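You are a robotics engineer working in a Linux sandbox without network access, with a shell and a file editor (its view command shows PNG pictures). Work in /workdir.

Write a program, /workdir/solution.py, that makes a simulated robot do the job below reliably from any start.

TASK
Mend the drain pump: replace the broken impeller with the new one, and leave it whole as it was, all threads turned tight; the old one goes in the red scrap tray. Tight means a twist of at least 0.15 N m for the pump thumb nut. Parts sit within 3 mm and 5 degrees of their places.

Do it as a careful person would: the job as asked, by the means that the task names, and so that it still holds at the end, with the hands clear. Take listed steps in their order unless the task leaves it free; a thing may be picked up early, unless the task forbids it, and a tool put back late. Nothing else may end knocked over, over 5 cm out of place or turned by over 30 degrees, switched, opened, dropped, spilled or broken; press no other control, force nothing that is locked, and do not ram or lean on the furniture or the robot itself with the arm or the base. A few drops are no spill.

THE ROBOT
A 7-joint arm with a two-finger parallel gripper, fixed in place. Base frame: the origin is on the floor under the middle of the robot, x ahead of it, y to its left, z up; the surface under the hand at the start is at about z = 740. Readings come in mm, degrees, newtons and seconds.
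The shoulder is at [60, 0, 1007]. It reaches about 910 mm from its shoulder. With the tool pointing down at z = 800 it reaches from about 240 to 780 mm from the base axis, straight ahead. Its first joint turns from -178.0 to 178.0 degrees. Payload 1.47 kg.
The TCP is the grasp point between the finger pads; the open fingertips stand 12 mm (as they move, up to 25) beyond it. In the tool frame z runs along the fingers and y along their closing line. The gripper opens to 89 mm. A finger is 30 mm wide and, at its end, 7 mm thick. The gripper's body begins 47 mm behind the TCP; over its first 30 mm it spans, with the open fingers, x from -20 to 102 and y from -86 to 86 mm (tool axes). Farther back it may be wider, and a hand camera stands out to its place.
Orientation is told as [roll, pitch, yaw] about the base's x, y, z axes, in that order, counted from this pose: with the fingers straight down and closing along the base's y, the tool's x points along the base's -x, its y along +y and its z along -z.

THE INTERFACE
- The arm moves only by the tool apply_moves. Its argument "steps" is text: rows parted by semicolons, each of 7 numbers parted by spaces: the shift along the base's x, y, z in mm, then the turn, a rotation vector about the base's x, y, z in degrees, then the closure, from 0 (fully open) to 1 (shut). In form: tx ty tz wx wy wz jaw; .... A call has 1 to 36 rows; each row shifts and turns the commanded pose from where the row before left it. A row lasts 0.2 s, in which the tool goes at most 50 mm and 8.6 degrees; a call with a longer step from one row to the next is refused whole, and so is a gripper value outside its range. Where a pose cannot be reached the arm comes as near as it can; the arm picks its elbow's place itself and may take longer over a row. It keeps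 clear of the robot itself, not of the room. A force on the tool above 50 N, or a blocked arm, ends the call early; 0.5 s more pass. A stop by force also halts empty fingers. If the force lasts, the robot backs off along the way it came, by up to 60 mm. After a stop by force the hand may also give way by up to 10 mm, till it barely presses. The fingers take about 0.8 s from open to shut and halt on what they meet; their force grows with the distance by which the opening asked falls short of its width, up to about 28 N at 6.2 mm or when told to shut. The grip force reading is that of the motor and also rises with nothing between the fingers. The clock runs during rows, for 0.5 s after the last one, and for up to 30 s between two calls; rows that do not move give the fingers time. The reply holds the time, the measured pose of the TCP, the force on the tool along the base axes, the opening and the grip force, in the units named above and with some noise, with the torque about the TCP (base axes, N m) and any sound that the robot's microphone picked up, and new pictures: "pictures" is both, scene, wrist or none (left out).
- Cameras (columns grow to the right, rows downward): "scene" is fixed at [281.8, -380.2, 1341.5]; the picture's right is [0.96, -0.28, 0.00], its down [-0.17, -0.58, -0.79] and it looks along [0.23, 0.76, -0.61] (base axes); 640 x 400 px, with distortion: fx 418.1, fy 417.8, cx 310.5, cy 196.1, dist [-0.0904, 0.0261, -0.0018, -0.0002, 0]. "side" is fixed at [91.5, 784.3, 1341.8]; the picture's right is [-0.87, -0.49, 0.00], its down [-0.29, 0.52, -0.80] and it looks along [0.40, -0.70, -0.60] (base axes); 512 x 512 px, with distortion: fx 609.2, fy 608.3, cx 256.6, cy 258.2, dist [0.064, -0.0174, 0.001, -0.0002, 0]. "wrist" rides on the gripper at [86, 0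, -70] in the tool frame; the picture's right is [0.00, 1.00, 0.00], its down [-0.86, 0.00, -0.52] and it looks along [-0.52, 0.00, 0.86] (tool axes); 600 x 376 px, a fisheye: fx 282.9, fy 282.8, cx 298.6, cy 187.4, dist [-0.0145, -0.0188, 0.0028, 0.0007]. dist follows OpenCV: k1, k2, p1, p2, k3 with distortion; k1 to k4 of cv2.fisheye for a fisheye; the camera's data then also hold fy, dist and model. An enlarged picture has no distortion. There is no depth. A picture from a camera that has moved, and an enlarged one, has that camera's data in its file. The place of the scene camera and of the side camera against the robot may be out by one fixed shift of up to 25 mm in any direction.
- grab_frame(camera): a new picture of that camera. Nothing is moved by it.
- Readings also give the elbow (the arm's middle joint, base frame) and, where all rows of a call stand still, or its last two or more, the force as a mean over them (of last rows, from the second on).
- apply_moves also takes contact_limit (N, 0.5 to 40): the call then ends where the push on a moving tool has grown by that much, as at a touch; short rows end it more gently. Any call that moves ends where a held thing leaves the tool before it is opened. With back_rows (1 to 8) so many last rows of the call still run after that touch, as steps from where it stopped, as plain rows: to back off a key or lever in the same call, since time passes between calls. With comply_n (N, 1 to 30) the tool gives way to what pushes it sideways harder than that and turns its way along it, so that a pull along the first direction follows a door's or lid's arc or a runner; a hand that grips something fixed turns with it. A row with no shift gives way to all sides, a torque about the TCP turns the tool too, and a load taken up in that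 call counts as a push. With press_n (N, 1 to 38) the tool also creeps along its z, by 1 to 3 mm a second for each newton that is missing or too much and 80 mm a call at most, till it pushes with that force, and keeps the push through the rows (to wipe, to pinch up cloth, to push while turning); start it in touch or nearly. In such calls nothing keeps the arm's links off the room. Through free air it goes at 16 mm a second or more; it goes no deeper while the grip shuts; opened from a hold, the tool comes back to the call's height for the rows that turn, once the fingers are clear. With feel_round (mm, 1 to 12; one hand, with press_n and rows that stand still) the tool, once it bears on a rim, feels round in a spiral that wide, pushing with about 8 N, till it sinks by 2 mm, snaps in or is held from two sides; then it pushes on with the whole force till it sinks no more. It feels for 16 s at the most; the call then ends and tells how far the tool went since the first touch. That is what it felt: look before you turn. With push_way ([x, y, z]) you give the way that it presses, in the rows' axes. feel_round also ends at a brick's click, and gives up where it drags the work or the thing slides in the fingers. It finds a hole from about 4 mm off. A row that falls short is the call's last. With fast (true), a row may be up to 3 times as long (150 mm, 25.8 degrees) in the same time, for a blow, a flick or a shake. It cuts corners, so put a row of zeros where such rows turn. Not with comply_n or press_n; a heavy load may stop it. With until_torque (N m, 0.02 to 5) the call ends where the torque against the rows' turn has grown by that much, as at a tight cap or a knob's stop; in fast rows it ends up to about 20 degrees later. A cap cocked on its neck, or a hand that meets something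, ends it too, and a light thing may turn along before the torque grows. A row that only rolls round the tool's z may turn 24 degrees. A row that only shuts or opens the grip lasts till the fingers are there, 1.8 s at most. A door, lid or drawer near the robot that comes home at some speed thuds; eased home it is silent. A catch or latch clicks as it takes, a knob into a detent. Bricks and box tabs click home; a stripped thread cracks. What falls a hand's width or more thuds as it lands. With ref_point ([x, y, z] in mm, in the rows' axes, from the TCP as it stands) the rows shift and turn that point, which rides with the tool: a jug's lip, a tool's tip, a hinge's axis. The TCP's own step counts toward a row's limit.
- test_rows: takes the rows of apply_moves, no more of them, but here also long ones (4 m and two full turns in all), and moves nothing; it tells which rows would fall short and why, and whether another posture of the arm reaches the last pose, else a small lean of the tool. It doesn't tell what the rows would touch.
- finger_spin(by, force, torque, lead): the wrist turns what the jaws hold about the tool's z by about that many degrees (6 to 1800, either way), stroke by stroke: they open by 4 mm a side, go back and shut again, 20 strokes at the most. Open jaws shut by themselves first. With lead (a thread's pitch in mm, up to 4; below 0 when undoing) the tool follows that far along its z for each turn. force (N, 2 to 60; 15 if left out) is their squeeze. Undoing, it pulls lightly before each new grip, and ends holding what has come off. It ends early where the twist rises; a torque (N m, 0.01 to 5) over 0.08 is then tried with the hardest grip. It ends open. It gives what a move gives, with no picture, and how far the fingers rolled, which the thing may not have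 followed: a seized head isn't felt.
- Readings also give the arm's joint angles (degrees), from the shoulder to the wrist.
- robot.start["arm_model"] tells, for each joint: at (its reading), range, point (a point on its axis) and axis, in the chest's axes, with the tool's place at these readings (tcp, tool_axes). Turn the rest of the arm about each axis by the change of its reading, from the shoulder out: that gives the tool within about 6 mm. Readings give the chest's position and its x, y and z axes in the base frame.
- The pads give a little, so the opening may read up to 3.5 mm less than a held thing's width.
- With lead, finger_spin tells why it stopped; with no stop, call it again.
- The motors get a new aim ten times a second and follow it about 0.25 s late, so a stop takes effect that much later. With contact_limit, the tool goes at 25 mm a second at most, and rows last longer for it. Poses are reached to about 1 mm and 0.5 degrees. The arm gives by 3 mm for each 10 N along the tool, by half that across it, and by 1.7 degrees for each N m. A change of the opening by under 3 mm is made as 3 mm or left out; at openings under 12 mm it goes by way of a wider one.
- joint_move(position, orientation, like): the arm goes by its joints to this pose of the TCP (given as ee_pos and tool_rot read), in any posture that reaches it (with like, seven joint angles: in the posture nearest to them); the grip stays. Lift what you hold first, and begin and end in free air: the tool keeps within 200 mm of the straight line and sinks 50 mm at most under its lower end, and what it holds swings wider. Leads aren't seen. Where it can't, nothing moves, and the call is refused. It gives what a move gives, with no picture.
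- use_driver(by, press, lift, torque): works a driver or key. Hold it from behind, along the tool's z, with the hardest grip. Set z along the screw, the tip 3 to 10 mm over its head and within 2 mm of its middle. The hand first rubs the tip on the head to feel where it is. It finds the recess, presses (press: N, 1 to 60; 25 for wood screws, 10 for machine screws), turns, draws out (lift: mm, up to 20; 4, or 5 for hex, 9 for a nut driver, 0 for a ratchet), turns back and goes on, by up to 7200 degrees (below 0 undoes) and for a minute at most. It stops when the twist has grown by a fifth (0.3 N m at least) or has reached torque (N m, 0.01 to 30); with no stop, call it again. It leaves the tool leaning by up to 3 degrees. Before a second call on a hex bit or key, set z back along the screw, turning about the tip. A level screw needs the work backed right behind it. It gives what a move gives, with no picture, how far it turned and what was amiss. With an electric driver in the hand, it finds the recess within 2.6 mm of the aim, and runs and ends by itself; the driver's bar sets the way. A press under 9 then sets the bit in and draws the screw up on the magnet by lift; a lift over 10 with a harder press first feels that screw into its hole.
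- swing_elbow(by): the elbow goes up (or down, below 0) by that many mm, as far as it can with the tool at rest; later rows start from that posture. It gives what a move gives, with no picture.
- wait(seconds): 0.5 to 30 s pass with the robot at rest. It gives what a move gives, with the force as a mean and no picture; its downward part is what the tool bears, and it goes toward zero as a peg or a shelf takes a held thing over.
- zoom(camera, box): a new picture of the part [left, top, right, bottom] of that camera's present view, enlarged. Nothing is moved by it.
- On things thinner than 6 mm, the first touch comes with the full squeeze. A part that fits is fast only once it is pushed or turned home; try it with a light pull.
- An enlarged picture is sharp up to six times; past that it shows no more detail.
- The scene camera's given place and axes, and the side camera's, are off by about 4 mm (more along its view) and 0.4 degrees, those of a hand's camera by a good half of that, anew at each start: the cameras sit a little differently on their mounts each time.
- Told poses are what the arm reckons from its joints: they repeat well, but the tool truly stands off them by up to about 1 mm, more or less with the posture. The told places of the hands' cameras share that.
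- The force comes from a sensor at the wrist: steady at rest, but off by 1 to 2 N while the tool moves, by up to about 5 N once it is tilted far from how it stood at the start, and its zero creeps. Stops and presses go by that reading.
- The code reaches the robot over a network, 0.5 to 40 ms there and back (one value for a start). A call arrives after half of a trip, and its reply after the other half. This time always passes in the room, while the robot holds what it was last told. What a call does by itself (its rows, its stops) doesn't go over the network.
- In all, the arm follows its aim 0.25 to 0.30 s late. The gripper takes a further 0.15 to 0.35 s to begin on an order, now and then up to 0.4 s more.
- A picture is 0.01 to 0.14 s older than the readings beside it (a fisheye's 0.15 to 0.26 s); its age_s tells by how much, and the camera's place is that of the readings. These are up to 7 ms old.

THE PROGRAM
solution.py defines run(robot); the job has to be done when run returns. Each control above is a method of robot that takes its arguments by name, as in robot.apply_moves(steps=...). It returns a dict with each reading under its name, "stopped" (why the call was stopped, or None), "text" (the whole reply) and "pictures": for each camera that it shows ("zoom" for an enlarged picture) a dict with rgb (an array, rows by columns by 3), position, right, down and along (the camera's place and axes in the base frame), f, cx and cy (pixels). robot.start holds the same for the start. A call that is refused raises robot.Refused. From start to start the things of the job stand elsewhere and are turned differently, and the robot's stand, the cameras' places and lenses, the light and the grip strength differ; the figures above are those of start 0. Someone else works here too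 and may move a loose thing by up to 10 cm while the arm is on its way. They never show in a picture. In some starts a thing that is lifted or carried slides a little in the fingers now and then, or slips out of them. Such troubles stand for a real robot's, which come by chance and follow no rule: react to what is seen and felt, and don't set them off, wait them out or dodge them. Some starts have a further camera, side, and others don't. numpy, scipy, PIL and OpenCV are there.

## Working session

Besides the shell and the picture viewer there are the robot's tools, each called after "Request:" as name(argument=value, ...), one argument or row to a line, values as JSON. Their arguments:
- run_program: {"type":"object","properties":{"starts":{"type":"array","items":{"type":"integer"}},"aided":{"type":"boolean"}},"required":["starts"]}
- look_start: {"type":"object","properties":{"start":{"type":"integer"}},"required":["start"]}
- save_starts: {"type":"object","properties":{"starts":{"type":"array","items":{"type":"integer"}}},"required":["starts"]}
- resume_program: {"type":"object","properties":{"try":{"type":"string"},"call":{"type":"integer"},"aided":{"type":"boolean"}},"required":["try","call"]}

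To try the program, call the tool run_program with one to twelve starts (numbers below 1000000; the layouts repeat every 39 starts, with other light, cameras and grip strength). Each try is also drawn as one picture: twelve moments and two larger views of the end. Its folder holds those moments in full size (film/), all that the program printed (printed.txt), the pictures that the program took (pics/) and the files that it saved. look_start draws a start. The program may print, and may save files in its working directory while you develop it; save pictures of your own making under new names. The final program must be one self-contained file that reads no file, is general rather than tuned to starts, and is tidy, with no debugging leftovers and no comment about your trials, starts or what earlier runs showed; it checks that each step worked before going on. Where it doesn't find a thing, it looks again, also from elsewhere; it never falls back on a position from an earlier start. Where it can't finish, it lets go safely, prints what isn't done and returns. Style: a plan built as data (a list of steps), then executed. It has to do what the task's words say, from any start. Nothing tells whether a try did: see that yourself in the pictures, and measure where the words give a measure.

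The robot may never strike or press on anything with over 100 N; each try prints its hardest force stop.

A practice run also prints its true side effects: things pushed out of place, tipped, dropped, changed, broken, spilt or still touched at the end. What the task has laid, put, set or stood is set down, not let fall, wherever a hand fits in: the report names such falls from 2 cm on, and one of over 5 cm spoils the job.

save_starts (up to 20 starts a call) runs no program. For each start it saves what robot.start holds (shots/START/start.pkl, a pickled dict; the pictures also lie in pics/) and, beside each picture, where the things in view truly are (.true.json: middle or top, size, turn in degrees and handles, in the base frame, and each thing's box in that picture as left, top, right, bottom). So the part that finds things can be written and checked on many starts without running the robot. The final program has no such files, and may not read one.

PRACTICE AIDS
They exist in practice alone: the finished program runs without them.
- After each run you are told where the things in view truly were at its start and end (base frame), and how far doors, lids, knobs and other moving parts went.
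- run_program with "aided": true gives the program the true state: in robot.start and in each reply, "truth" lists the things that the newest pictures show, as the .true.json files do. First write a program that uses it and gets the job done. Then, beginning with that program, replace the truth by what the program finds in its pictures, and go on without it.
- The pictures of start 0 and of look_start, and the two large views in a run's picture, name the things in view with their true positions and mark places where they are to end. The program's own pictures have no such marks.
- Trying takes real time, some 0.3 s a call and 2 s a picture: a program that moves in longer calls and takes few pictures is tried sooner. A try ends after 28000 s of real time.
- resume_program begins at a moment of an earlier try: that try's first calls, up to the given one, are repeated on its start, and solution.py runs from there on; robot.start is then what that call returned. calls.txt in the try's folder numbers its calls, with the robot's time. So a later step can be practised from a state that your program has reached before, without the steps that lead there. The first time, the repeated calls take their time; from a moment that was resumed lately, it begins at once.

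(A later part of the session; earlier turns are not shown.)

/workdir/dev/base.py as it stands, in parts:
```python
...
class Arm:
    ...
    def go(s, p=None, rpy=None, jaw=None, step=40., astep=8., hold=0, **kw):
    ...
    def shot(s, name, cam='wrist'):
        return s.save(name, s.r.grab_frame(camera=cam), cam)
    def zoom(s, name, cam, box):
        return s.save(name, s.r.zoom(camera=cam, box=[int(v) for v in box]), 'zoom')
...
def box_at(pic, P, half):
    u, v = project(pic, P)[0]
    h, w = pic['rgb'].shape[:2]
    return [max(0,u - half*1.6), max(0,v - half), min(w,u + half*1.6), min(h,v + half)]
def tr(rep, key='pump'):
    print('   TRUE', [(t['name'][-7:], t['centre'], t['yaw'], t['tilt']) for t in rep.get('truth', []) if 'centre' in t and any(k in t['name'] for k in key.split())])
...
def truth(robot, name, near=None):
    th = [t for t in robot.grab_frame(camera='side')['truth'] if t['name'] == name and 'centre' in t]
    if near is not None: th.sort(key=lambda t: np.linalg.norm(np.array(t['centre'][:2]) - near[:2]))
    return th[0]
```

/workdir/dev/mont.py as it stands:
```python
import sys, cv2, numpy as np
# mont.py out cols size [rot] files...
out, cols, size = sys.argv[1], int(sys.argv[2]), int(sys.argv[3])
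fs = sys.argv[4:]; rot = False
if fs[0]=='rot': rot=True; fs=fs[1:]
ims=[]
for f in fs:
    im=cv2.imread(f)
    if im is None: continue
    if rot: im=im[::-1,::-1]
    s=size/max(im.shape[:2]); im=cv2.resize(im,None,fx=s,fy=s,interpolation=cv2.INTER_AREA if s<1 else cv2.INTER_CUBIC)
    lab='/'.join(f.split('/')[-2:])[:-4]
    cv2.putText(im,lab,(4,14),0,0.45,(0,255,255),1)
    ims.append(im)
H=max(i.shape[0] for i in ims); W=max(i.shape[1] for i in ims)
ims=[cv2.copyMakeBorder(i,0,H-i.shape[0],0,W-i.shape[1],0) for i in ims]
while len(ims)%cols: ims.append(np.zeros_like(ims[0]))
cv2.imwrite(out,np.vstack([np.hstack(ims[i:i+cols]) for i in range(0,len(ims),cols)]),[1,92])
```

```bash
cd /workdir; d=runs/009_start0; head -60 $d/printed.txt | cut -c1-150 | grep -v "^\[{"; python3 dev/mont.py view/m.jpg 3 560 $d/c0z.png $d/c1z.png $d/c2z.png $d/h0z.png $d/h0s.png $d/h0c.png
```

```text
go t 292.4 p [558.6, 196.3, 878.3] r [-0.1, -0.1, 3.9] F [0.0, 0.2, 0.5] T [-0.02, 0.0, 0.0] op 32.4 0.1 stop None
go t 293.2 p [557.4, 196.5, 877.0] r [-0.1, -0.1, 3.9] F [0.1, 0.2, 0.4] T [-0.03, 0.02, -0.01] op 32.4 0.1 stop None
roll t 296.2 p [558.0, 197.2, 877.0] r [0.0, 0.1, 93.8] F [-0.2, 0.3, 0.1] T [-0.03, -0.01, 0.01] op 32.4 0.0 stop None
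go t 297.6 p [557.7, 196.2, 876.9] r [0.0, 0.2, 93.8] F [1.4, 0.0, 0.3] T [-0.02, 0.0, 0.0] op 23.2 28.8 stop None
roll t 299.2 p [557.7, 196.1, 877.2] r [0.0, 0.1, -176.0] F [-2.2, -2.3, 2.5] T [-0.02, 0.01, -0.02] op 23.2 28.0 stop None
go t 300.0 p [557.7, 196.1, 877.2] r [0.0, 0.1, -175.9] F [-1.4, -2.1, 1.0] T [-0.01, -0.02, 0.0] op 23.2 27.3 stop None
pull t 301.4 p [557.7, 196.1, 877.2] r [0.0, 0.1, -176.0] F [-0.2, -2.4, -3.5] T [0.0, -0.07, 0.02] op 23.2 27.7 stop None
   TRUE [('umb nut', [401.0, 420.0, 754.0], 12.0, 0), ('umb nut', [558.0, 197.0, 855.0], -133.0, 0)]
go t 302.3 p [557.7, 196.1, 877.2] r [0.0, 0.1, -176.1] F [-1.8, -2.9, 0.3] T [-0.04, -0.01, 0.01] op 23.2 28.3 stop None
roll t 303.7 p [557.8, 196.0, 877.4] r [-0.1, 0.0, -86.1] F [-2.3, -3.4, 1.3] T [-0.05, 0.06, -0.01] op 23.2 28.2 stop None
go t 304.5 p [557.8, 196.0, 877.4] r [-0.1, 0.0, -86.0] F [-2.3, -3.4, 1.3] T [-0.04, 0.05, 0.01] op 23.2 27.2 stop None
pull t 305.9 p [557.8, 196.0, 877.4] r [-0.1, 0.0, -86.0] F [-0.7, -2.7, -2.2] T [-0.05, -0.02, 0.01] op 23.2 27.8 stop None
   TRUE [('umb nut', [401.0, 420.0, 754.0], 12.0, 0), ('umb nut', [558.0, 197.0, 855.0], -43.0, 0)]
go t 306.7 p [557.8, 196.0, 877.4] r [-0.1, 0.0, -86.0] F [-1.6, -3.0, 0.3] T [-0.06, 0.01, 0.02] op 23.2 27.5 stop None
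roll t 308.1 p [558.0, 196.1, 878.0] r [-0.1, 0.0, 4.0] F [-1.6, -2.3, 0.9] T [-0.03, 0.08, -0.03] op 23.2 28.0 stop None
go t 308.9 p [558.0, 196.1, 877.9] r [-0.1, 0.0, 4.0] F [-1.7, -2.3, 0.9] T [-0.02, 0.07, -0.03] op 23.2 27.6 stop None
pull t 310.4 p [558.0, 196.1, 878.0] r [-0.1, 0.0, 4.0] F [0.1, -0.6, -2.6] T [0.01, -0.01, -0.01] op 23.2 28.2 stop None
   TRUE [('umb nut', [401.0, 420.0, 754.0], 12.0, 0), ('umb nut', [558.0, 197.0, 856.0], 47.0, 0)]
go t 311.2 p [558.0, 196.1, 877.9] r [-0.1, 0.1, 4.0] F [-0.6, -0.6, 0.4] T [-0.02, 0.05, -0.02] op 23.2 28.1 stop None
go t 312.4 p [558.1, 196.2, 878.1] r [-0.1, 0.0, 4.0] F [0.0, 0.1, 0.3] T [-0.02, 0.0, -0.01] op 32.4 0.0 stop None
roll t 315.4 p [557.8, 196.1, 877.2] r [0.0, -0.3, 93.8] F [0.0, 0.1, 0.3] T [0.0, 0.0, 0.01] op 32.4 0.0 stop None
go t 316.6 p [558.0, 196.3, 877.3] r [-0.1, -0.3, 93.9] F [1.1, 0.3, 0.5] T [-0.03, -0.04, 0.0] op 23.2 28.0 stop None
roll t 318.0 p [557.8, 196.0, 877.6] r [0.0, -0.4, -175.9] F [-1.3, -2.6, 1.4] T [0.01, 0.01, -0.03] op 23.2 27.8 stop None
go t 318.8 p [557.8, 196.1, 877.6] r [0.0, -0.4, -175.8] F [-1.3, -2.7, 1.5] T [0.02, 0.01, -0.01] op 23.2 27.5 stop None
pull t 320.2 p [557.8, 196.1, 877.6] r [0.0, -0.4, -176.1] F [0.1, -2.5, -3.2] T [0.01, -0.03, 0.02] op 23.2 27.9 stop None
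   TRUE [('umb nut', [401.0, 420.0, 754.0], 12.0, 0), ('umb nut', [558.0, 196.0, 856.0], 137.0, 0)]
go t 321.1 p [557.8, 196.1, 877.6] r [0.0, -0.4, -176.1] F [-1.5, -3.1, 0.4] T [0.0, 0.03, 0.01] op 23.2 27.9 stop None
roll t 322.4 p [558.0, 195.6, 877.7] r [-0.2, -0.4, -86.0] F [-1.6, -2.5, 0.4] T [-0.06, 0.01, -0.03] op 23.2 27.6 stop None
go t 323.2 p [558.0, 195.6, 877.7] r [-0.2, -0.4, -85.9] F [-1.7, -2.8, 0.4] T [-0.04, 0.0, -0.01] op 23.2 28.1 stop None
pull t 324.6 p [558.0, 195.6, 877.7] r [-0.2, -0.4, -86.0] F [-0.4, -2.3, -3.1] T [-0.03, -0.08, 0.0] op 23.2 27.7 stop None
   TRUE [('umb nut', [401.0, 420.0, 754.0], 12.0, 0), ('umb nut', [558.0, 196.0, 856.0], -133.0, 0)]
go t 325.5 p [558.0, 195.6, 877.7] r [-0.2, -0.4, -86.0] F [-2.1, -3.1, 0.4] T [-0.04, -0.03, 0.0] op 23.2 28.0 stop None
roll t 326.9 p [558.0, 196.5, 878.3] r [-0.2, -0.3, 4.2] F [0.4, -2.6, 0.5] T [-0.08, -0.02, 0.0] op 23.2 27.8 stop None
go t 327.7 p [558.0, 196.5, 878.3] r [-0.2, -0.3, 4.2] F [0.3, -2.5, 0.5] T [-0.08, -0.03, 0.0] op 23.2 27.8 stop None
pull t 329.1 p [558.3, 196.3, 879.9] r [-0.2, -0.3, 3.9] F [0.0, -0.7, -0.1] T [-0.04, 0.01, 0.0] op 23.2 28.0 stop None
   TRUE [('umb nut', [401.0, 420.0, 754.0], 12.0, 0), ('umb nut', [558.0, 197.0, 858.0], -43.0, 0)]
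go t 330.7 p [557.5, 196.7, 895.2] r [-0.1, -0.3, 3.9] F [-0.1, 0.0, -0.1] T [0.0, -0.02, -0.01] op 23.2 28.0 stop None
go t 331.5 p [557.4, 196.4, 919.6] r [-0.1, -0.2, 3.9] F [-0.2, 0.0, -0.2] T [0.01, 0.0, 0.01] op 23.2 27.6 stop None
roll t 332.8 p [557.7, 196.6, 920.4] r [-0.2, 0.0, -45.7] F [0.1, 0.3, 0.0] T [-0.04, 0.02, 0.01] op 23.2 27.9 stop None
go t 335.0 p [399.7, 469.7, 919.9] r [-0.2, -0.1, -45.9] F [0.3, -0.2, -0.2] T [0.02, 0.05, 0.01] op 23.2 28.3 stop None
go t 337.2 p [400.3, 470.0, 785.7] r [-0.1, -0.1, -45.7] F [-0.2, 0.2, -0.2] T [-0.02, -0.02, 0.01] op 23.2 28.2 stop None
go t 339.4 p [400.3, 470.2, 775.8] r [-0.1, -0.1, -45.7] F [0.2, 0.4, 0.4] T [-0.03, -0.01, 0.0] op 23.2 27.8 stop stopped in row 8: the force on the 
go t 341.6 p [399.5, 470.7, 774.7] r [-0.1, -0.1, -45.7] F [-0.1, 0.2, 0.3] T [-0.01, -0.01, 0.0] op 40.5 0.1 stop None
go t 343.0 p [398.8, 469.6, 918.6] r [-0.2, 0.0, -45.8] F [0.1, 0.1, -0.3] T [-0.02, 0.02, 0.0] op 40.5 0.0 stop None
go t 345.0 p [522.5, 231.8, 919.5] r [0.1, 0.1, -45.6] F [0.1, 0.4, 0.6] T [-0.05, 0.01, 0.0] op 40.5 0.2 stop None
go t 346.9 p [522.2, 232.3, 871.2] r [0.0, 0.0, -45.6] F [0.1, 0.2, 0.4] T [-0.03, 0.01, 0.0] op 40.5 0.1 stop None
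go t 348.6 p [522.2, 232.3, 871.3] r [0.0, 0.0, -45.6] F [-0.1, 0.1, 0.7] T [-0.04, 0.01, 0.0] op 26.5 27.5 stop None
go t 349.7 p [521.8, 232.4, 874.7] r [0.0, 0.0, -45.6] F [-0.1, 0.2, -0.1] T [-0.04, -0.01, 0.0] op 26.5 27.7 stop None
go t 350.7 p [521.9, 232.2, 879.1] r [0.0, 0.0, -45.6] F [-0.1, 0.0, 0.0] T [0.01, -0.01, 0.01] op 26.5 27.7 stop None
go t 351.7 p [521.8, 232.1, 883.3] r [0.0, 0.0, -45.6] F [-0.1, 0.2, -0.1] T [-0.03, -0.01, -0.01] op 26.5 28.1 stop None
go t 352.7 p [521.9, 232.1, 887.1] r [0.0, 0.0, -45.6] F [-0.1, 0.1, 0.0] T [-0.01, 0.0, 0.0] op 26.5 28.2 stop None
go t 353.7 p [522.1, 232.1, 891.2] r [0.0, 0.0, -45.6] F [-0.1, 0.1, 0.0] T [0.0, 0.0, 0.01] op 26.5 28.0 stop None
go t 354.7 p [521.9, 232.0, 895.1] r [0.0, 0.0, -45.6] F [0.0, 0.2, -0.2] T [-0.03, 0.0, -0.01] op 26.5 27.4 stop None
go t 355.5 p [522.0, 231.6, 925.6] r [0.0, 0.0, -45.6] F [0.1, 0.1, 0.0] T [0.0, 0.02, 0.0] op 26.5 28.2 stop None
go t 357.8 p [489.6, 539.7, 929.6] r [0.0, -0.1, -45.7] F [0.2, -0.1, 0.3] T [0.02, 0.02, 0.0] op 26.5 28.4 stop None
go t 359.4 p [489.0, 540.0, 793.5] r [0.0, -0.1, -45.6] F [-0.1, 0.3, -0.6] T [-0.06, 0.0, 0.0] op 26.5 28.6 stop None
go t 361.9 p [489.8, 540.5, 781.1] r [0.0, -0.1, -45.6] F [-0.2, 0.2, 0.8] T [-0.03, -0.01, 0.01] op 26.5 27.2 stop stopped in row 10: the force on th
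go t 363.5 p [489.6, 539.4, 781.3] r [0.0, -0.1, -45.6] F [0.0, 0.2, 0.3] T [-0.03, 0.0, 0.0] op 62.1 0.1 stop None
go t 365.0 p [490.0, 539.0, 920.0] r [0.1, 0.0, -45.6] F [0.1, 0.2, 0.5] T [-0.03, 0.01, 0.0] op 62.1 0.1 stop None
go t 368.0 p [522.4, 232.2, 919.7] r [0.0, 0.0, -45.6] F [-0.1, 0.3, 0.3] T [-0.04, 0.0, -0.01] op 62.1 0.3 stop None
```

View /workdir/view/m.jpg

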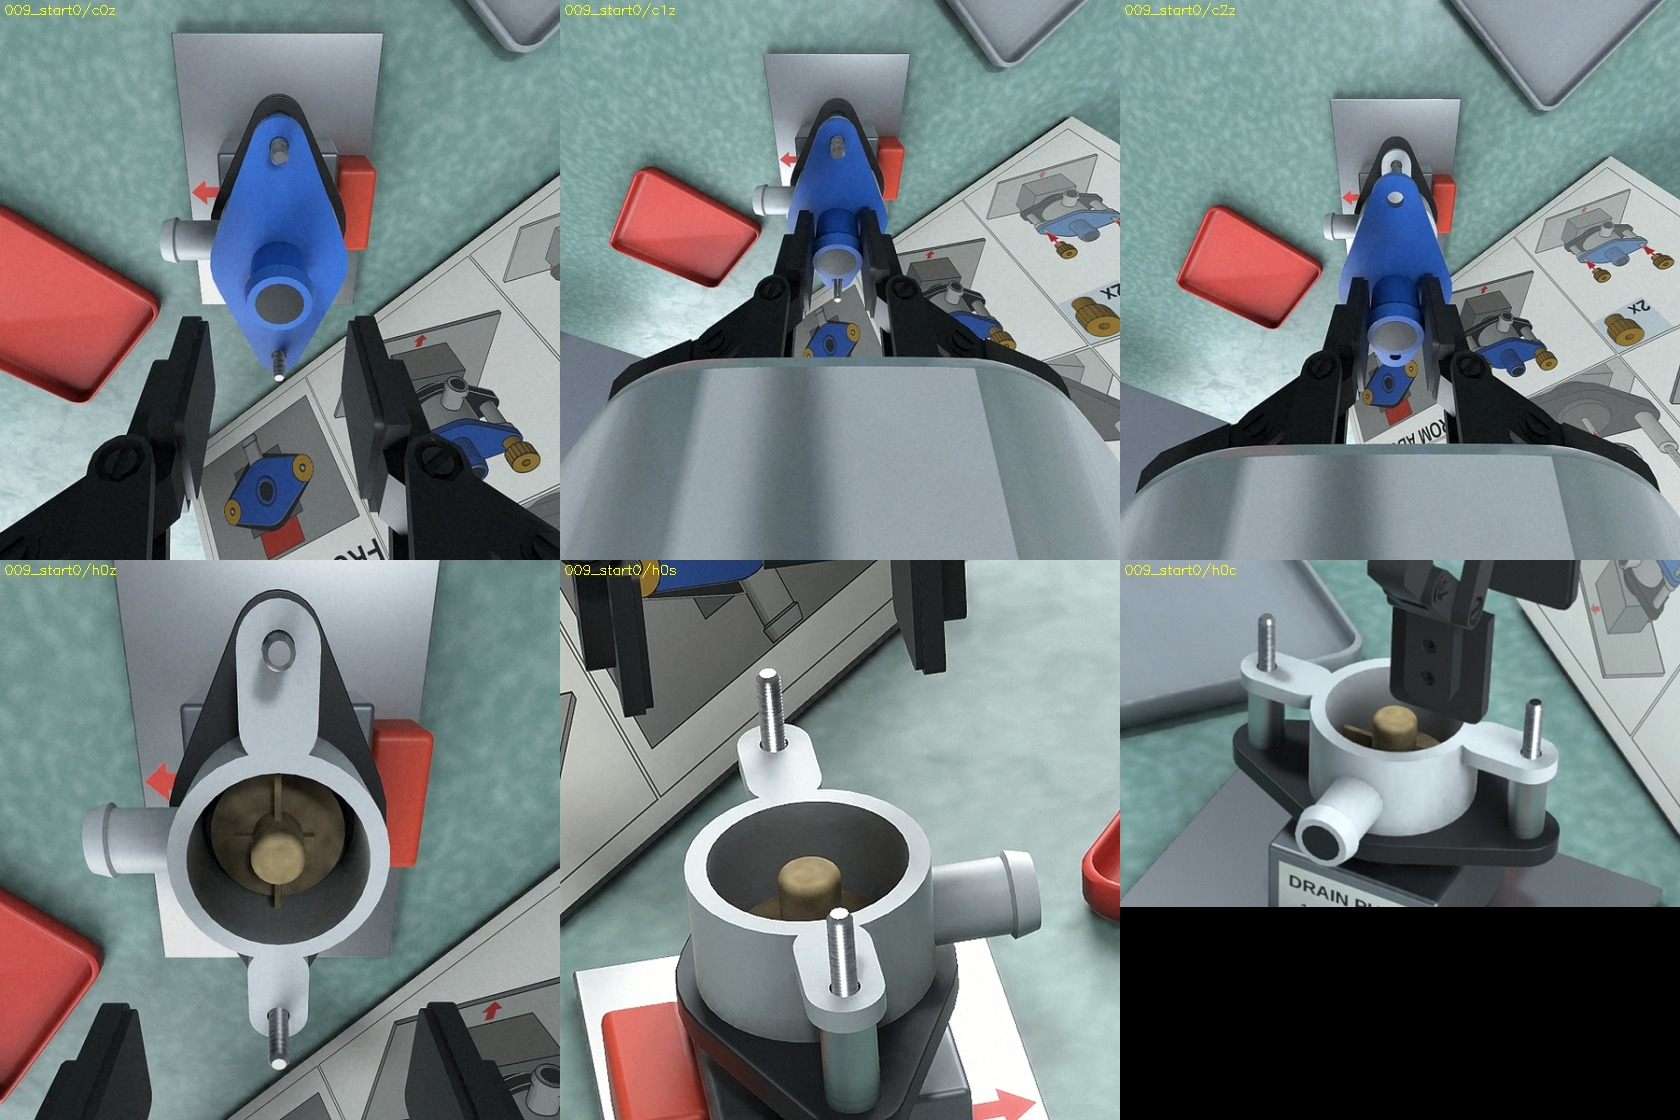

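```bash
cd /workdir; tail -3 runs/009_start0/calls.txt; cat dev/base.py - > solution.py <<'E'
def run(robot):
    a = Arm(robot); a.jaw = .15
    a.go([523, 232, 890], [0,0,-45.6])
    a.go([523, 232, 849.5], step=5, contact_limit=4, hold=1)
    a.go(jaw=1, hold=1)
    p = a.shot('c1'); a.zoom('c1z', 'wrist', box_at(p, [523, 232, 834], 130))
    a.zoom('c1s', 'side', [150, 205, 240, 300])
    for k in range(8):
        a.go(a.p+[0,0,4], step=2, contact_limit=30)
    a.go(a.p+[0,0,40])
    p = a.shot('c2'); a.zoom('c2z', 'wrist', box_at(p, a.p-[0,0,15], 130))
    a.go([380, 550, 930])
    a.go([380, 550, 810])
    a.go([380, 550, 770], step=2, contact_limit=3)
    a.go(jaw=.15, hold=1)
    a.go([380, 550, 860])
    p = a.shot('c3'); a.zoom('c3z', 'wrist', box_at(p, [380,550,770], 100))
    a.go([380, 550, 920])
    a.go([523, 232, 920], jaw=.7)
    a.go([523, 232, 870])
    p = a.shot('h0'); a.zoom('h0z', 'wrist', box_at(p, [523, 232, 820], 60))
    a.zoom('h0s', 'side', [150, 225, 240, 320])
    a.go([523, 232, 846.5], step=5, contact_limit=4, hold=1)
    a.go(jaw=1, hold=1)
    p = a.shot('i1'); a.zoom('i1z', 'wrist', box_at(p, [523, 232, 820], 60))
    for k in range(10):
        a.go(a.p+[0,0,2], step=1, contact_limit=30)
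        tr(robot.grab_frame(camera='side'), 'motor broken')
    a.go([523, 232, 920])
    a.go([466, 45, 920])
    a.go([466, 45, 795])
    a.go([466, 45, 770], step=2, contact_limit=3)
    a.go(jaw=.6, hold=1)
    a.go([466, 45, 920])
    a.go([523, 232, 920])
    a.go([523, 232, 870])
    p = a.shot('s0'); a.zoom('s0z', 'wrist', box_at(p, [523, 232, 812], 40))
    a.zoom('s0s', 'side', [150, 225, 240, 320])
    a.zoom('s0c', 'scene', [300, 170, 370, 230])
E
```

```text
161 370.0 s zoom
162 370.1 s zoom
163 370.1 s grab_frame
```

Request:
resume_program(
  try="009_start0",
  call=163,
  aided=true,
)

```text
start 0: the program ran to its end; ended at 428 s after 66 calls; force stops 0; side effects: none; picture: runs/010_start0/film.png
truly, at the start (base frame, mm): pump motor middle [523.0, 233.0, 797.0], turned -46.0 degrees; pump housing middle [514.0, 224.0, 818.0], turned -46.0 degrees; pump cover middle [523.0, 233.0, 851.0], turned -46.0 degrees; new impeller middle [449.0, 479.0, 755.0], turned 124.0 degrees; pump thumb nut middle [488.0, 269.0, 850.0], turned -46.0 degrees; pump thumb nut middle [558.0, 197.0, 850.0], turned -46.0 degrees; red scrap tray top [466.0, 45.0, 744.0], turned -84.0 degrees; parts tray middle [435.0, 483.0, 747.0], turned -86.0 degrees; leaflet middle [737.0, 191.0, 873.0], turned -89.0 degrees; red scrap tray middle [466.0, 45.0, 747.0], turned -84.0 degrees
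truly, at the end (base frame, mm): pump motor middle [523.0, 232.0, 797.0], turned -46.0 degrees; pump housing middle [371.0, 541.0, 760.0], turned -41.0 degrees; pump cover middle [489.0, 540.0, 761.0], turned -46.0 degrees; new impeller middle [449.0, 479.0, 755.0], turned 124.0 degrees; pump thumb nut middle [401.0, 420.0, 754.0], turned 12.0 degrees; pump thumb nut middle [400.0, 471.0, 754.0], turned -92.0 degrees; broken impeller middle [467.0, 46.0, 755.0], turned -46.0 degrees; red scrap tray top [466.0, 45.0, 744.0], turned -84.0 degrees; leaflet middle [737.0, 191.0, 873.0], turned -89.0 degrees; red scrap tray middle [466.0, 45.0, 747.0], turned -84.0 degrees; parts tray middle [435.0, 483.0, 747.0], turned -86.0 degrees
top None
   TRUE [('p motor', [523.0, 232.0, 797.0], -46.0, 0), ('mpeller', [523.0, 232.0, 828.0], -46.0, 0)]
go t 410.5 p [522.7, 232.0, 856.9] r [0.1, 0.1, -45.2] F [-2.8, -2.0, -0.9] T [-0.08, 0.14, -0.01] op 14.9 27.3 stop None
   TRUE [('p motor', [523.0, 232.0, 797.0], -46.0, 0), ('mpeller', [523.0, 232.0, 830.0], -46.0, 0)]
go t 411.6 p [523.4, 232.3, 858.2] r [0.3, 0.1, -45.2] F [0.1, -0.1, 0.1] T [0.0, 0.04, 0.0] op 14.9 28.0 stop None
   TRUE [('p motor', [523.0, 232.0, 797.0], -46.0, 0), ('mpeller', [523.0, 232.0, 832.0], -46.0, 0)]
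go t 412.6 p [522.9, 231.5, 859.9] r [0.2, 0.2, -45.2] F [0.0, 0.0, 0.3] T [0.01, 0.01, 0.01] op 14.9 27.7 stop None
   TRUE [('p motor', [523.0, 232.0, 797.0], -46.0, 0), ('mpeller', [523.0, 232.0, 833.0], -46.0, 0)]
go t 413.7 p [522.7, 231.6, 861.8] r [0.2, 0.2, -45.2] F [0.2, 0.1, 0.1] T [-0.02, 0.04, -0.01] op 14.9 27.5 stop None
   TRUE [('p motor', [523.0, 232.0, 797.0], -46.0, 0), ('mpeller', [523.0, 232.0, 835.0], -46.0, 0)]
go t 414.7 p [523.0, 232.7, 863.7] r [0.2, 0.1, -45.2] F [0.1, 0.1, 0.1] T [-0.02, 0.02, 0.0] op 14.9 27.9 stop None
   TRUE [('p motor', [523.0, 232.0, 797.0], -46.0, 0), ('mpeller', [523.0, 233.0, 837.0], -46.0, 0)]
go t 415.8 p [522.7, 231.7, 865.7] r [0.2, 0.2, -45.2] F [0.2, 0.2, 0.2] T [-0.03, 0.04, 0.0] op 14.9 27.3 stop None
   TRUE [('p motor', [523.0, 232.0, 797.0], -46.0, 0), ('mpeller', [523.0, 232.0, 839.0], -46.0, 0)]
go t 416.8 p [522.8, 231.5, 919.5] r [0.2, 0.2, -45.2] F [0.0, 0.1, 0.1] T [-0.02, 0.01, 0.0] op 14.9 27.3 stop None
go t 418.6 p [465.1, 45.2, 919.1] r [0.0, 0.2, -45.6] F [0.2, 0.2, 0.1] T [-0.04, 0.04, 0.01] op 14.9 27.6 stop None
go t 420.0 p [465.5, 45.6, 793.9] r [0.0, 0.2, -45.6] F [0.0, 0.2, -0.1] T [-0.03, 0.01, 0.01] op 14.9 28.1 stop None
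go t 422.3 p [466.4, 45.3, 782.5] r [0.0, 0.2, -45.6] F [-0.2, -0.1, 0.8] T [0.0, 0.01, 0.01] op 14.9 28.1 stop stopped in row 9: the force on the tool changed by as much as was asked; the commanded pose now lies on the row's line, as far along as the tool got
go t 423.9 p [466.4, 45.4, 782.4] r [0.0, 0.2, -45.6] F [0.1, 0.1, 0.3] T [-0.02, 0.03, 0.0] op 35.6 0.1 stop None
go t 425.3 p [464.7, 44.9, 920.4] r [0.1, 0.2, -45.6] F [0.2, 0.1, 0.2] T [-0.02, 0.04, 0.0] op 35.6 0.0 stop None
go t 426.9 p [522.9, 232.2, 920.1] r [-0.1, 0.2, -45.6] F [0.4, 0.4, 0.4] T [-0.06, 0.03, 0.0] op 35.6 0.1 stop None
go t 427.9 p [522.4, 231.8, 870.7] r [0.0, 0.2, -45.6] F [0.3, 0.4, 0.5] T [-0.05, 0.05, 0.0] op 35.6 0.1 stop None
```

```bash
cd /workdir; d=runs/010_start0; head -36 $d/printed.txt | cut -c1-150 | grep -v "^\[{"; python3 dev/mont.py view/m.jpg 4 420 $d/c1z.png $d/c1s.png $d/c2z.png $d/c3z.png $d/h0z.png $d/h0s.png $d/i1z.png $d/s0z.png $d/s0s.png $d/s0c.png
```

```text
go t 371.5 p [523.2, 232.3, 890.0] r [0.0, -0.1, -45.7] F [0.0, 0.3, 0.4] T [-0.04, 0.0, -0.01] op 75.9 0.1 stop None
go t 374.1 p [523.3, 232.0, 849.9] r [0.0, -0.1, -45.6] F [-0.2, 0.0, 0.3] T [-0.02, -0.03, 0.0] op 75.9 0.0 stop None
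go t 376.2 p [523.4, 232.0, 849.4] r [0.0, -0.1, -45.6] F [-0.1, 0.1, 0.4] T [-0.02, -0.02, 0.0] op 58.1 27.4 stop None
go t 377.5 p [523.4, 232.0, 853.0] r [0.0, 0.0, -45.6] F [-0.1, 0.1, -0.3] T [-0.01, -0.01, -0.01] op 58.1 27.4 stop None
go t 378.5 p [523.0, 231.9, 856.9] r [0.0, 0.0, -45.6] F [-0.1, 0.1, -0.2] T [-0.01, -0.02, 0.0] op 58.1 27.4 stop None
go t 380.3 p [523.1, 231.5, 861.7] r [0.0, -0.1, -45.6] F [-0.1, 0.4, -0.2] T [-0.04, 0.0, 0.01] op 58.1 27.7 stop None
go t 381.3 p [522.8, 231.4, 865.4] r [0.0, -0.1, -45.6] F [-0.1, 0.1, -0.2] T [-0.01, -0.01, 0.0] op 58.1 27.5 stop None
go t 382.3 p [522.9, 231.1, 869.7] r [0.0, -0.1, -45.6] F [-0.1, 0.2, -0.2] T [-0.03, -0.01, -0.01] op 58.1 27.8 stop None
go t 383.3 p [522.9, 231.0, 873.4] r [0.0, -0.1, -45.6] F [-0.1, 0.2, -0.3] T [-0.02, -0.01, -0.01] op 58.1 28.2 stop None
go t 384.3 p [523.0, 232.1, 877.7] r [0.1, -0.1, -45.6] F [0.1, 0.2, -0.2] T [-0.01, 0.02, 0.0] op 58.1 27.5 stop None
go t 385.3 p [522.8, 231.3, 881.3] r [0.0, -0.1, -45.6] F [-0.1, 0.1, -0.1] T [-0.01, -0.01, 0.0] op 58.1 27.5 stop None
go t 386.1 p [523.5, 231.7, 921.3] r [0.0, 0.0, -45.6] F [0.2, 0.3, -0.1] T [-0.04, 0.03, 0.0] op 58.1 27.3 stop None
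go t 388.8 p [379.6, 549.8, 929.8] r [0.0, 0.0, -45.4] F [-0.3, 0.1, -0.5] T [0.0, -0.04, 0.0] op 58.1 28.0 stop None
go t 390.8 p [380.3, 549.6, 810.7] r [0.1, 0.0, -45.4] F [0.0, 0.3, -0.4] T [-0.03, 0.01, 0.0] op 57.5 27.1 stop None
go t 393.5 p [380.3, 549.5, 794.0] r [0.1, 0.0, -45.4] F [-0.2, 0.1, 0.6] T [-0.02, -0.01, 0.0] op 57.5 26.9 stop stopped in row 11: the force on the 
go t 395.9 p [380.2, 549.4, 792.7] r [0.1, 0.0, -45.4] F [-0.1, 0.1, 0.3] T [-0.01, -0.01, 0.0] op 75.6 0.1 stop None
go t 397.0 p [379.4, 549.3, 859.8] r [0.1, 0.1, -45.4] F [0.1, 0.0, 0.2] T [-0.01, 0.02, -0.01] op 75.6 0.2 stop None
go t 398.2 p [379.1, 549.5, 918.5] r [0.0, 0.1, -45.4] F [0.0, 0.3, -0.2] T [-0.06, 0.0, 0.0] op 75.6 0.1 stop None
go t 400.6 p [522.3, 231.8, 919.3] r [0.3, 0.3, -45.2] F [0.1, 0.3, 0.4] T [-0.03, 0.01, 0.0] op 26.5 0.1 stop None
go t 401.6 p [522.5, 232.4, 868.9] r [0.2, 0.2, -45.2] F [0.0, 0.3, 0.3] T [-0.04, 0.01, -0.01] op 26.5 0.1 stop None
go t 403.6 p [522.7, 231.9, 845.6] r [0.2, 0.2, -45.2] F [0.0, 0.2, 0.2] T [-0.04, 0.01, 0.0] op 26.5 0.0 stop None
go t 405.2 p [522.5, 231.8, 845.7] r [0.2, 0.1, -45.2] F [-0.7, -0.5, 0.5] T [-0.05, 0.04, 0.02] op 14.9 27.8 stop None
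go t 406.3 p [522.5, 231.7, 845.7] r [0.2, 0.2, -45.2] F [1.5, 0.7, -4.7] T [0.0, 0.0, 0.01] op 14.9 27.7 stop None
   TRUE [('p motor', [523.0, 232.0, 797.0], -46.0, 0), ('mpeller', [523.0, 232.0, 819.0], -46.0, 0)]
go t 407.4 p [522.3, 231.6, 845.8] r [0.2, 0.2, -45.2] F [1.8, 1.0, -9.7] T [0.0, -0.04, 0.0] op 14.9 27.7 stop None
   TRUE [('p motor', [522.0, 232.0, 797.0], -46.0, 0), ('mpeller', [522.0, 232.0, 819.0], -46.0, 0)]
go t 408.4 p [522.7, 231.9, 853.2] r [0.1, 0.1, -45.2] F [-3.9, -2.2, 0.5] T [-0.07, 0.18, -0.01] op 14.9 28.0 stop None
   TRUE [('p motor', [523.0, 232.0, 797.0], -46.0, 0), ('mpeller', [523.0, 232.0, 826.0], -45.0, 0)]
go t 409.5 p [522.7, 231.9, 854.6] r [0.1, 0.1, -45.2] F [-3.1, -1.9, -1.3] T [-0.07, 0.15, -0.01] op 14.9 27.8 stop None
   TRUE [('p motor', [523.0, 232.0, 797.0], -46.0, 0), ('mpeller', [523.0, 232.0, 828.0], -46.0, 0)]
go t 410.5 p [522.7, 232.0, 856.9] r [0.1, 0.1, -45.2] F [-2.8, -2.0, -0.9] T [-0.08, 0.14, -0.01] op 14.9 27.3 stop None
   TRUE [('p motor', [523.0, 232.0, 797.0], -46.0, 0), ('mpeller', [523.0, 232.0, 830.0], -46.0, 0)]
go t 411.6 p [523.4, 232.3, 858.2] r [0.3, 0.1, -45.2] F [0.1, -0.1, 0.1] T [0.0, 0.04, 0.0] op 14.9 28.0 stop None
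   TRUE [('p motor', [523.0, 232.0, 797.0], -46.0, 0), ('mpeller', [523.0, 232.0, 832.0], -46.0, 0)]
go t 412.6 p [522.9, 231.5, 859.9] r [0.2, 0.2, -45.2] F [0.0, 0.0, 0.3] T [0.01, 0.01, 0.01] op 14.9 27.7 stop None
   TRUE [('p motor', [523.0, 232.0, 797.0], -46.0, 0), ('mpeller', [523.0, 232.0, 833.0], -46.0, 0)]
```

View /workdir/view/m.jpg

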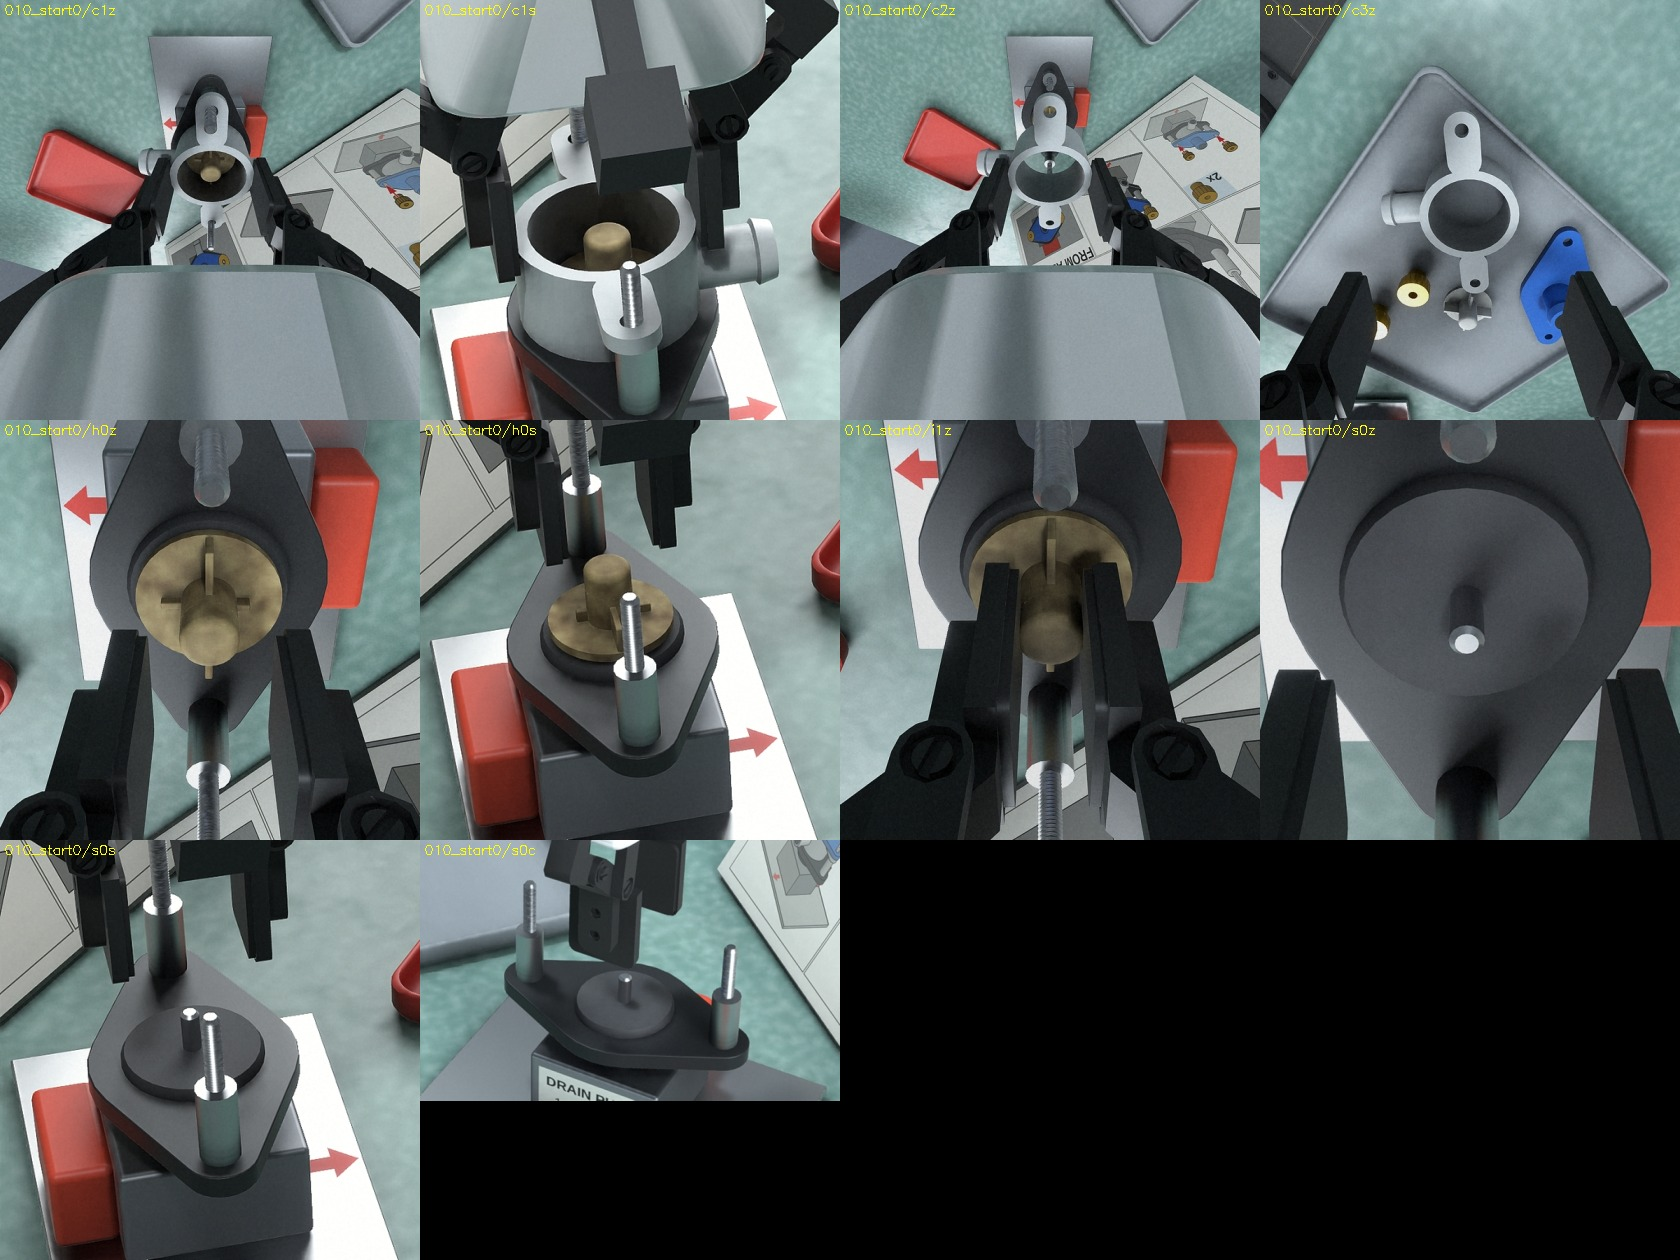

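```bash
cd /workdir; tail -1 runs/010_start0/calls.txt; cat dev/base.py - > solution.py <<'E'
def run(robot):
    a = Arm(robot); a.jaw = .7
    a.go([523, 232, 920], [0,0,-45.6])
    a.go([449, 479, 920], [0,0,-56])
    a.go([449, 479, 800])
    a.go([449, 479, 775], step=2, contact_limit=3)
    a.go(jaw=1, hold=1)
    p = a.shot('i1'); a.zoom('i1z', 'wrist', box_at(p, [449, 479, 760], 60))
    a.go([449, 479, 800]); tr(robot.grab_frame(camera='side'), 'motor new')
    a.go([449, 479, 920])
    a.go([522.7, 231.8, 920], [0,0,-46])
    a.go([522.7, 231.8, 865]); tr(robot.grab_frame(camera='side'), 'motor new')
    p = a.shot('i2'); a.zoom('i2z', 'wrist', box_at(p, [523, 232, 830], 60))
    for k in range(16):
        r = a.go(a.p+[0,0,-1.5], step=1, contact_limit=30); 
        if 'sound' in r['text'] or 'click' in r['text']: print(r['text'])
        tr(robot.grab_frame(camera='side'), 'motor new')
        if r['contact_force'][2] > 25: break
    a.go(a.p+[0,0,6], step=1); a.go(a.p+[0,0,1], step=1);a.go(a.p+[0,0,1], step=1)
    a.go(jaw=.7, hold=1)
    a.go([522.7, 231.8, 870]); tr(robot.grab_frame(camera='side'), 'motor new')
    p = a.shot('i3'); a.zoom('i3z', 'wrist', box_at(p, [523, 232, 830], 60))
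    a.go([522.7, 231.8, 920])
    # housing
    t = truth(robot, 'pump housing'); yw = np.radians(t['yaw'])
    c = np.array(t['centre'][:2]) + 12.5*np.array([-np.sin(yw), np.cos(yw)]); print(c)
    a.go([*c, 920], [0,0,t['yaw']-4.4], jaw=.2)
    a.go([*c, 800]); a.go([*c, 791], hold=1)
    a.go(jaw=1, hold=2)
    a.go([*c, 820]); tr(robot.grab_frame(camera='side'), 'motor housing')
    p = a.shot('h1'); a.zoom('h1z', 'wrist', box_at(p, a.p-[0,0,15], 130))
    a.go([*c, 920]); tr(robot.grab_frame(camera='side'), 'motor housing')
    a.go([522.7, 231.8, 920], [0,0,-46-4.4]); tr(robot.grab_frame(camera='side'), 'motor housing')
E
```

```text
229 428.1 s zoom
```

Request:
resume_program(
  try="010_start0",
  call=229,
  aided=true,
)

```text
start 0: the program ran to its end; ended at 481 s after 69 calls; force stops 0; side effects: pump housing is still touched; picture: runs/011_start0/film.png
truly, at the start (base frame, mm): pump motor middle [523.0, 233.0, 797.0], turned -46.0 degrees; pump housing middle [514.0, 224.0, 818.0], turned -46.0 degrees; pump cover middle [523.0, 233.0, 851.0], turned -46.0 degrees; new impeller middle [449.0, 479.0, 755.0], turned 124.0 degrees; pump thumb nut middle [488.0, 269.0, 850.0], turned -46.0 degrees; pump thumb nut middle [558.0, 197.0, 850.0], turned -46.0 degrees; red scrap tray top [466.0, 45.0, 744.0], turned -84.0 degrees; parts tray middle [435.0, 483.0, 747.0], turned -86.0 degrees; leaflet middle [737.0, 191.0, 873.0], turned -89.0 degrees; red scrap tray middle [466.0, 45.0, 747.0], turned -84.0 degrees
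truly, at the end (base frame, mm): pump motor middle [523.0, 232.0, 797.0], turned -45.0 degrees; pump housing middle [514.0, 223.0, 889.0], turned -46.0 degrees; pump cover middle [489.0, 540.0, 761.0], turned -46.0 degrees; new impeller middle [523.0, 232.0, 820.0], turned 134.0 degrees; pump thumb nut middle [401.0, 420.0, 754.0], turned 12.0 degrees; pump thumb nut middle [400.0, 471.0, 754.0], turned -92.0 degrees; broken impeller middle [467.0, 46.0, 755.0], turned -45.0 degrees; red scrap tray top [466.0, 45.0, 744.0], turned -84.0 degrees; leaflet middle [737.0, 191.0, 873.0], turned -89.0 degrees; red scrap tray middle [466.0, 45.0, 747.0], turned -84.0 degrees; parts tray middle [435.0, 483.0, 747.0], turned -86.0 degrees
[('p motor', [523.0, 232.0, 797.0], -45.0, 0), ('mpeller', [523.0, 232.0, 820.0], 134.0, 0)]
go t 459.3 p [522.6, 232.1, 846.9] r [-0.1, 0.0, -45.8] F [-3.8, -0.9, 11.5] T [-0.07, 0.16, 0.0] op 14.9 27.8 stop None
   TRUE [('p motor', [523.0, 232.0, 797.0], -45.0, 0), ('mpeller', [523.0, 232.0, 820.0], 134.0, 0)]
go t 460.4 p [522.6, 232.2, 846.8] r [-0.1, 0.0, -45.9] F [-5.7, -2.8, 14.2] T [-0.13, 0.19, 0.0] op 14.9 27.8 stop None
   TRUE [('p motor', [523.0, 232.0, 797.0], -45.0, 0), ('mpeller', [523.0, 232.0, 820.0], 134.0, 0)]
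go t 462.2 p [522.6, 232.0, 846.9] r [-0.1, 0.0, -45.9] F [-0.3, 0.2, 2.8] T [-0.04, 0.04, 0.0] op 14.9 27.9 stop None
go t 463.0 p [522.7, 232.1, 846.9] r [-0.1, 0.0, -45.9] F [-0.5, 0.1, 2.8] T [-0.05, 0.04, 0.0] op 14.9 27.7 stop None
go t 463.8 p [522.6, 232.0, 847.0] r [-0.1, 0.0, -45.9] F [0.1, 0.2, 0.7] T [-0.02, 0.02, 0.0] op 14.9 28.3 stop None
go t 465.2 p [522.4, 231.8, 847.5] r [-0.1, 0.0, -45.9] F [0.1, 0.1, 0.2] T [0.0, 0.03, 0.01] op 26.5 0.1 stop None
go t 466.0 p [521.9, 231.5, 868.6] r [-0.1, 0.0, -45.9] F [0.1, 0.1, 0.1] T [-0.01, 0.03, 0.0] op 26.5 0.1 stop None
   TRUE [('p motor', [523.0, 232.0, 797.0], -45.0, 0), ('mpeller', [523.0, 232.0, 820.0], 134.0, 0)]
go t 468.0 p [522.3, 231.9, 918.5] r [-0.1, 0.0, -45.9] F [0.1, 0.1, 0.2] T [0.0, 0.03, 0.0] op 26.5 0.0 stop None
[379.83883476 549.83883476]
go t 470.5 p [378.7, 550.1, 917.3] r [-0.1, 0.0, -49.1] F [-0.2, -0.2, -0.1] T [0.01, 0.0, 0.02] op 70.7 0.1 stop None
go t 472.5 p [379.7, 549.8, 798.7] r [0.0, 0.0, -49.2] F [0.1, 0.2, 0.2] T [-0.03, 0.01, -0.01] op 70.7 0.1 stop None
go t 474.3 p [379.5, 549.0, 789.1] r [0.0, 0.0, -49.2] F [0.3, 0.2, 0.1] T [-0.03, 0.05, 0.01] op 70.7 0.1 stop None
go t 476.1 p [379.5, 549.0, 789.3] r [0.0, 0.0, -49.2] F [0.2, 0.2, 0.2] T [-0.05, 0.03, 0.0] op 57.5 27.8 stop None
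go t 477.1 p [379.5, 549.1, 818.2] r [0.0, 0.0, -49.2] F [0.1, 0.2, 0.0] T [-0.01, 0.01, 0.01] op 57.5 27.8 stop None
   TRUE [('p motor', [523.0, 232.0, 797.0], -45.0, 0), ('housing', [370.0, 540.0, 789.0], -45.0, 0)]
go t 478.5 p [378.6, 549.5, 918.5] r [-0.1, 0.0, -49.2] F [0.0, 0.2, -0.3] T [-0.02, 0.01, 0.0] op 57.5 28.0 stop None
   TRUE [('p motor', [523.0, 232.0, 797.0], -45.0, 0), ('housing', [370.0, 541.0, 889.0], -45.0, 0)]
go t 480.9 p [522.4, 232.0, 918.3] r [-0.1, 0.0, -50.4] F [0.2, 0.5, -0.3] T [-0.07, 0.03, 0.0] op 57.5 27.7 stop None
   TRUE [('p motor', [523.0, 232.0, 797.0], -45.0, 0), ('housing', [514.0, 223.0, 889.0], -46.0, 0)]
```

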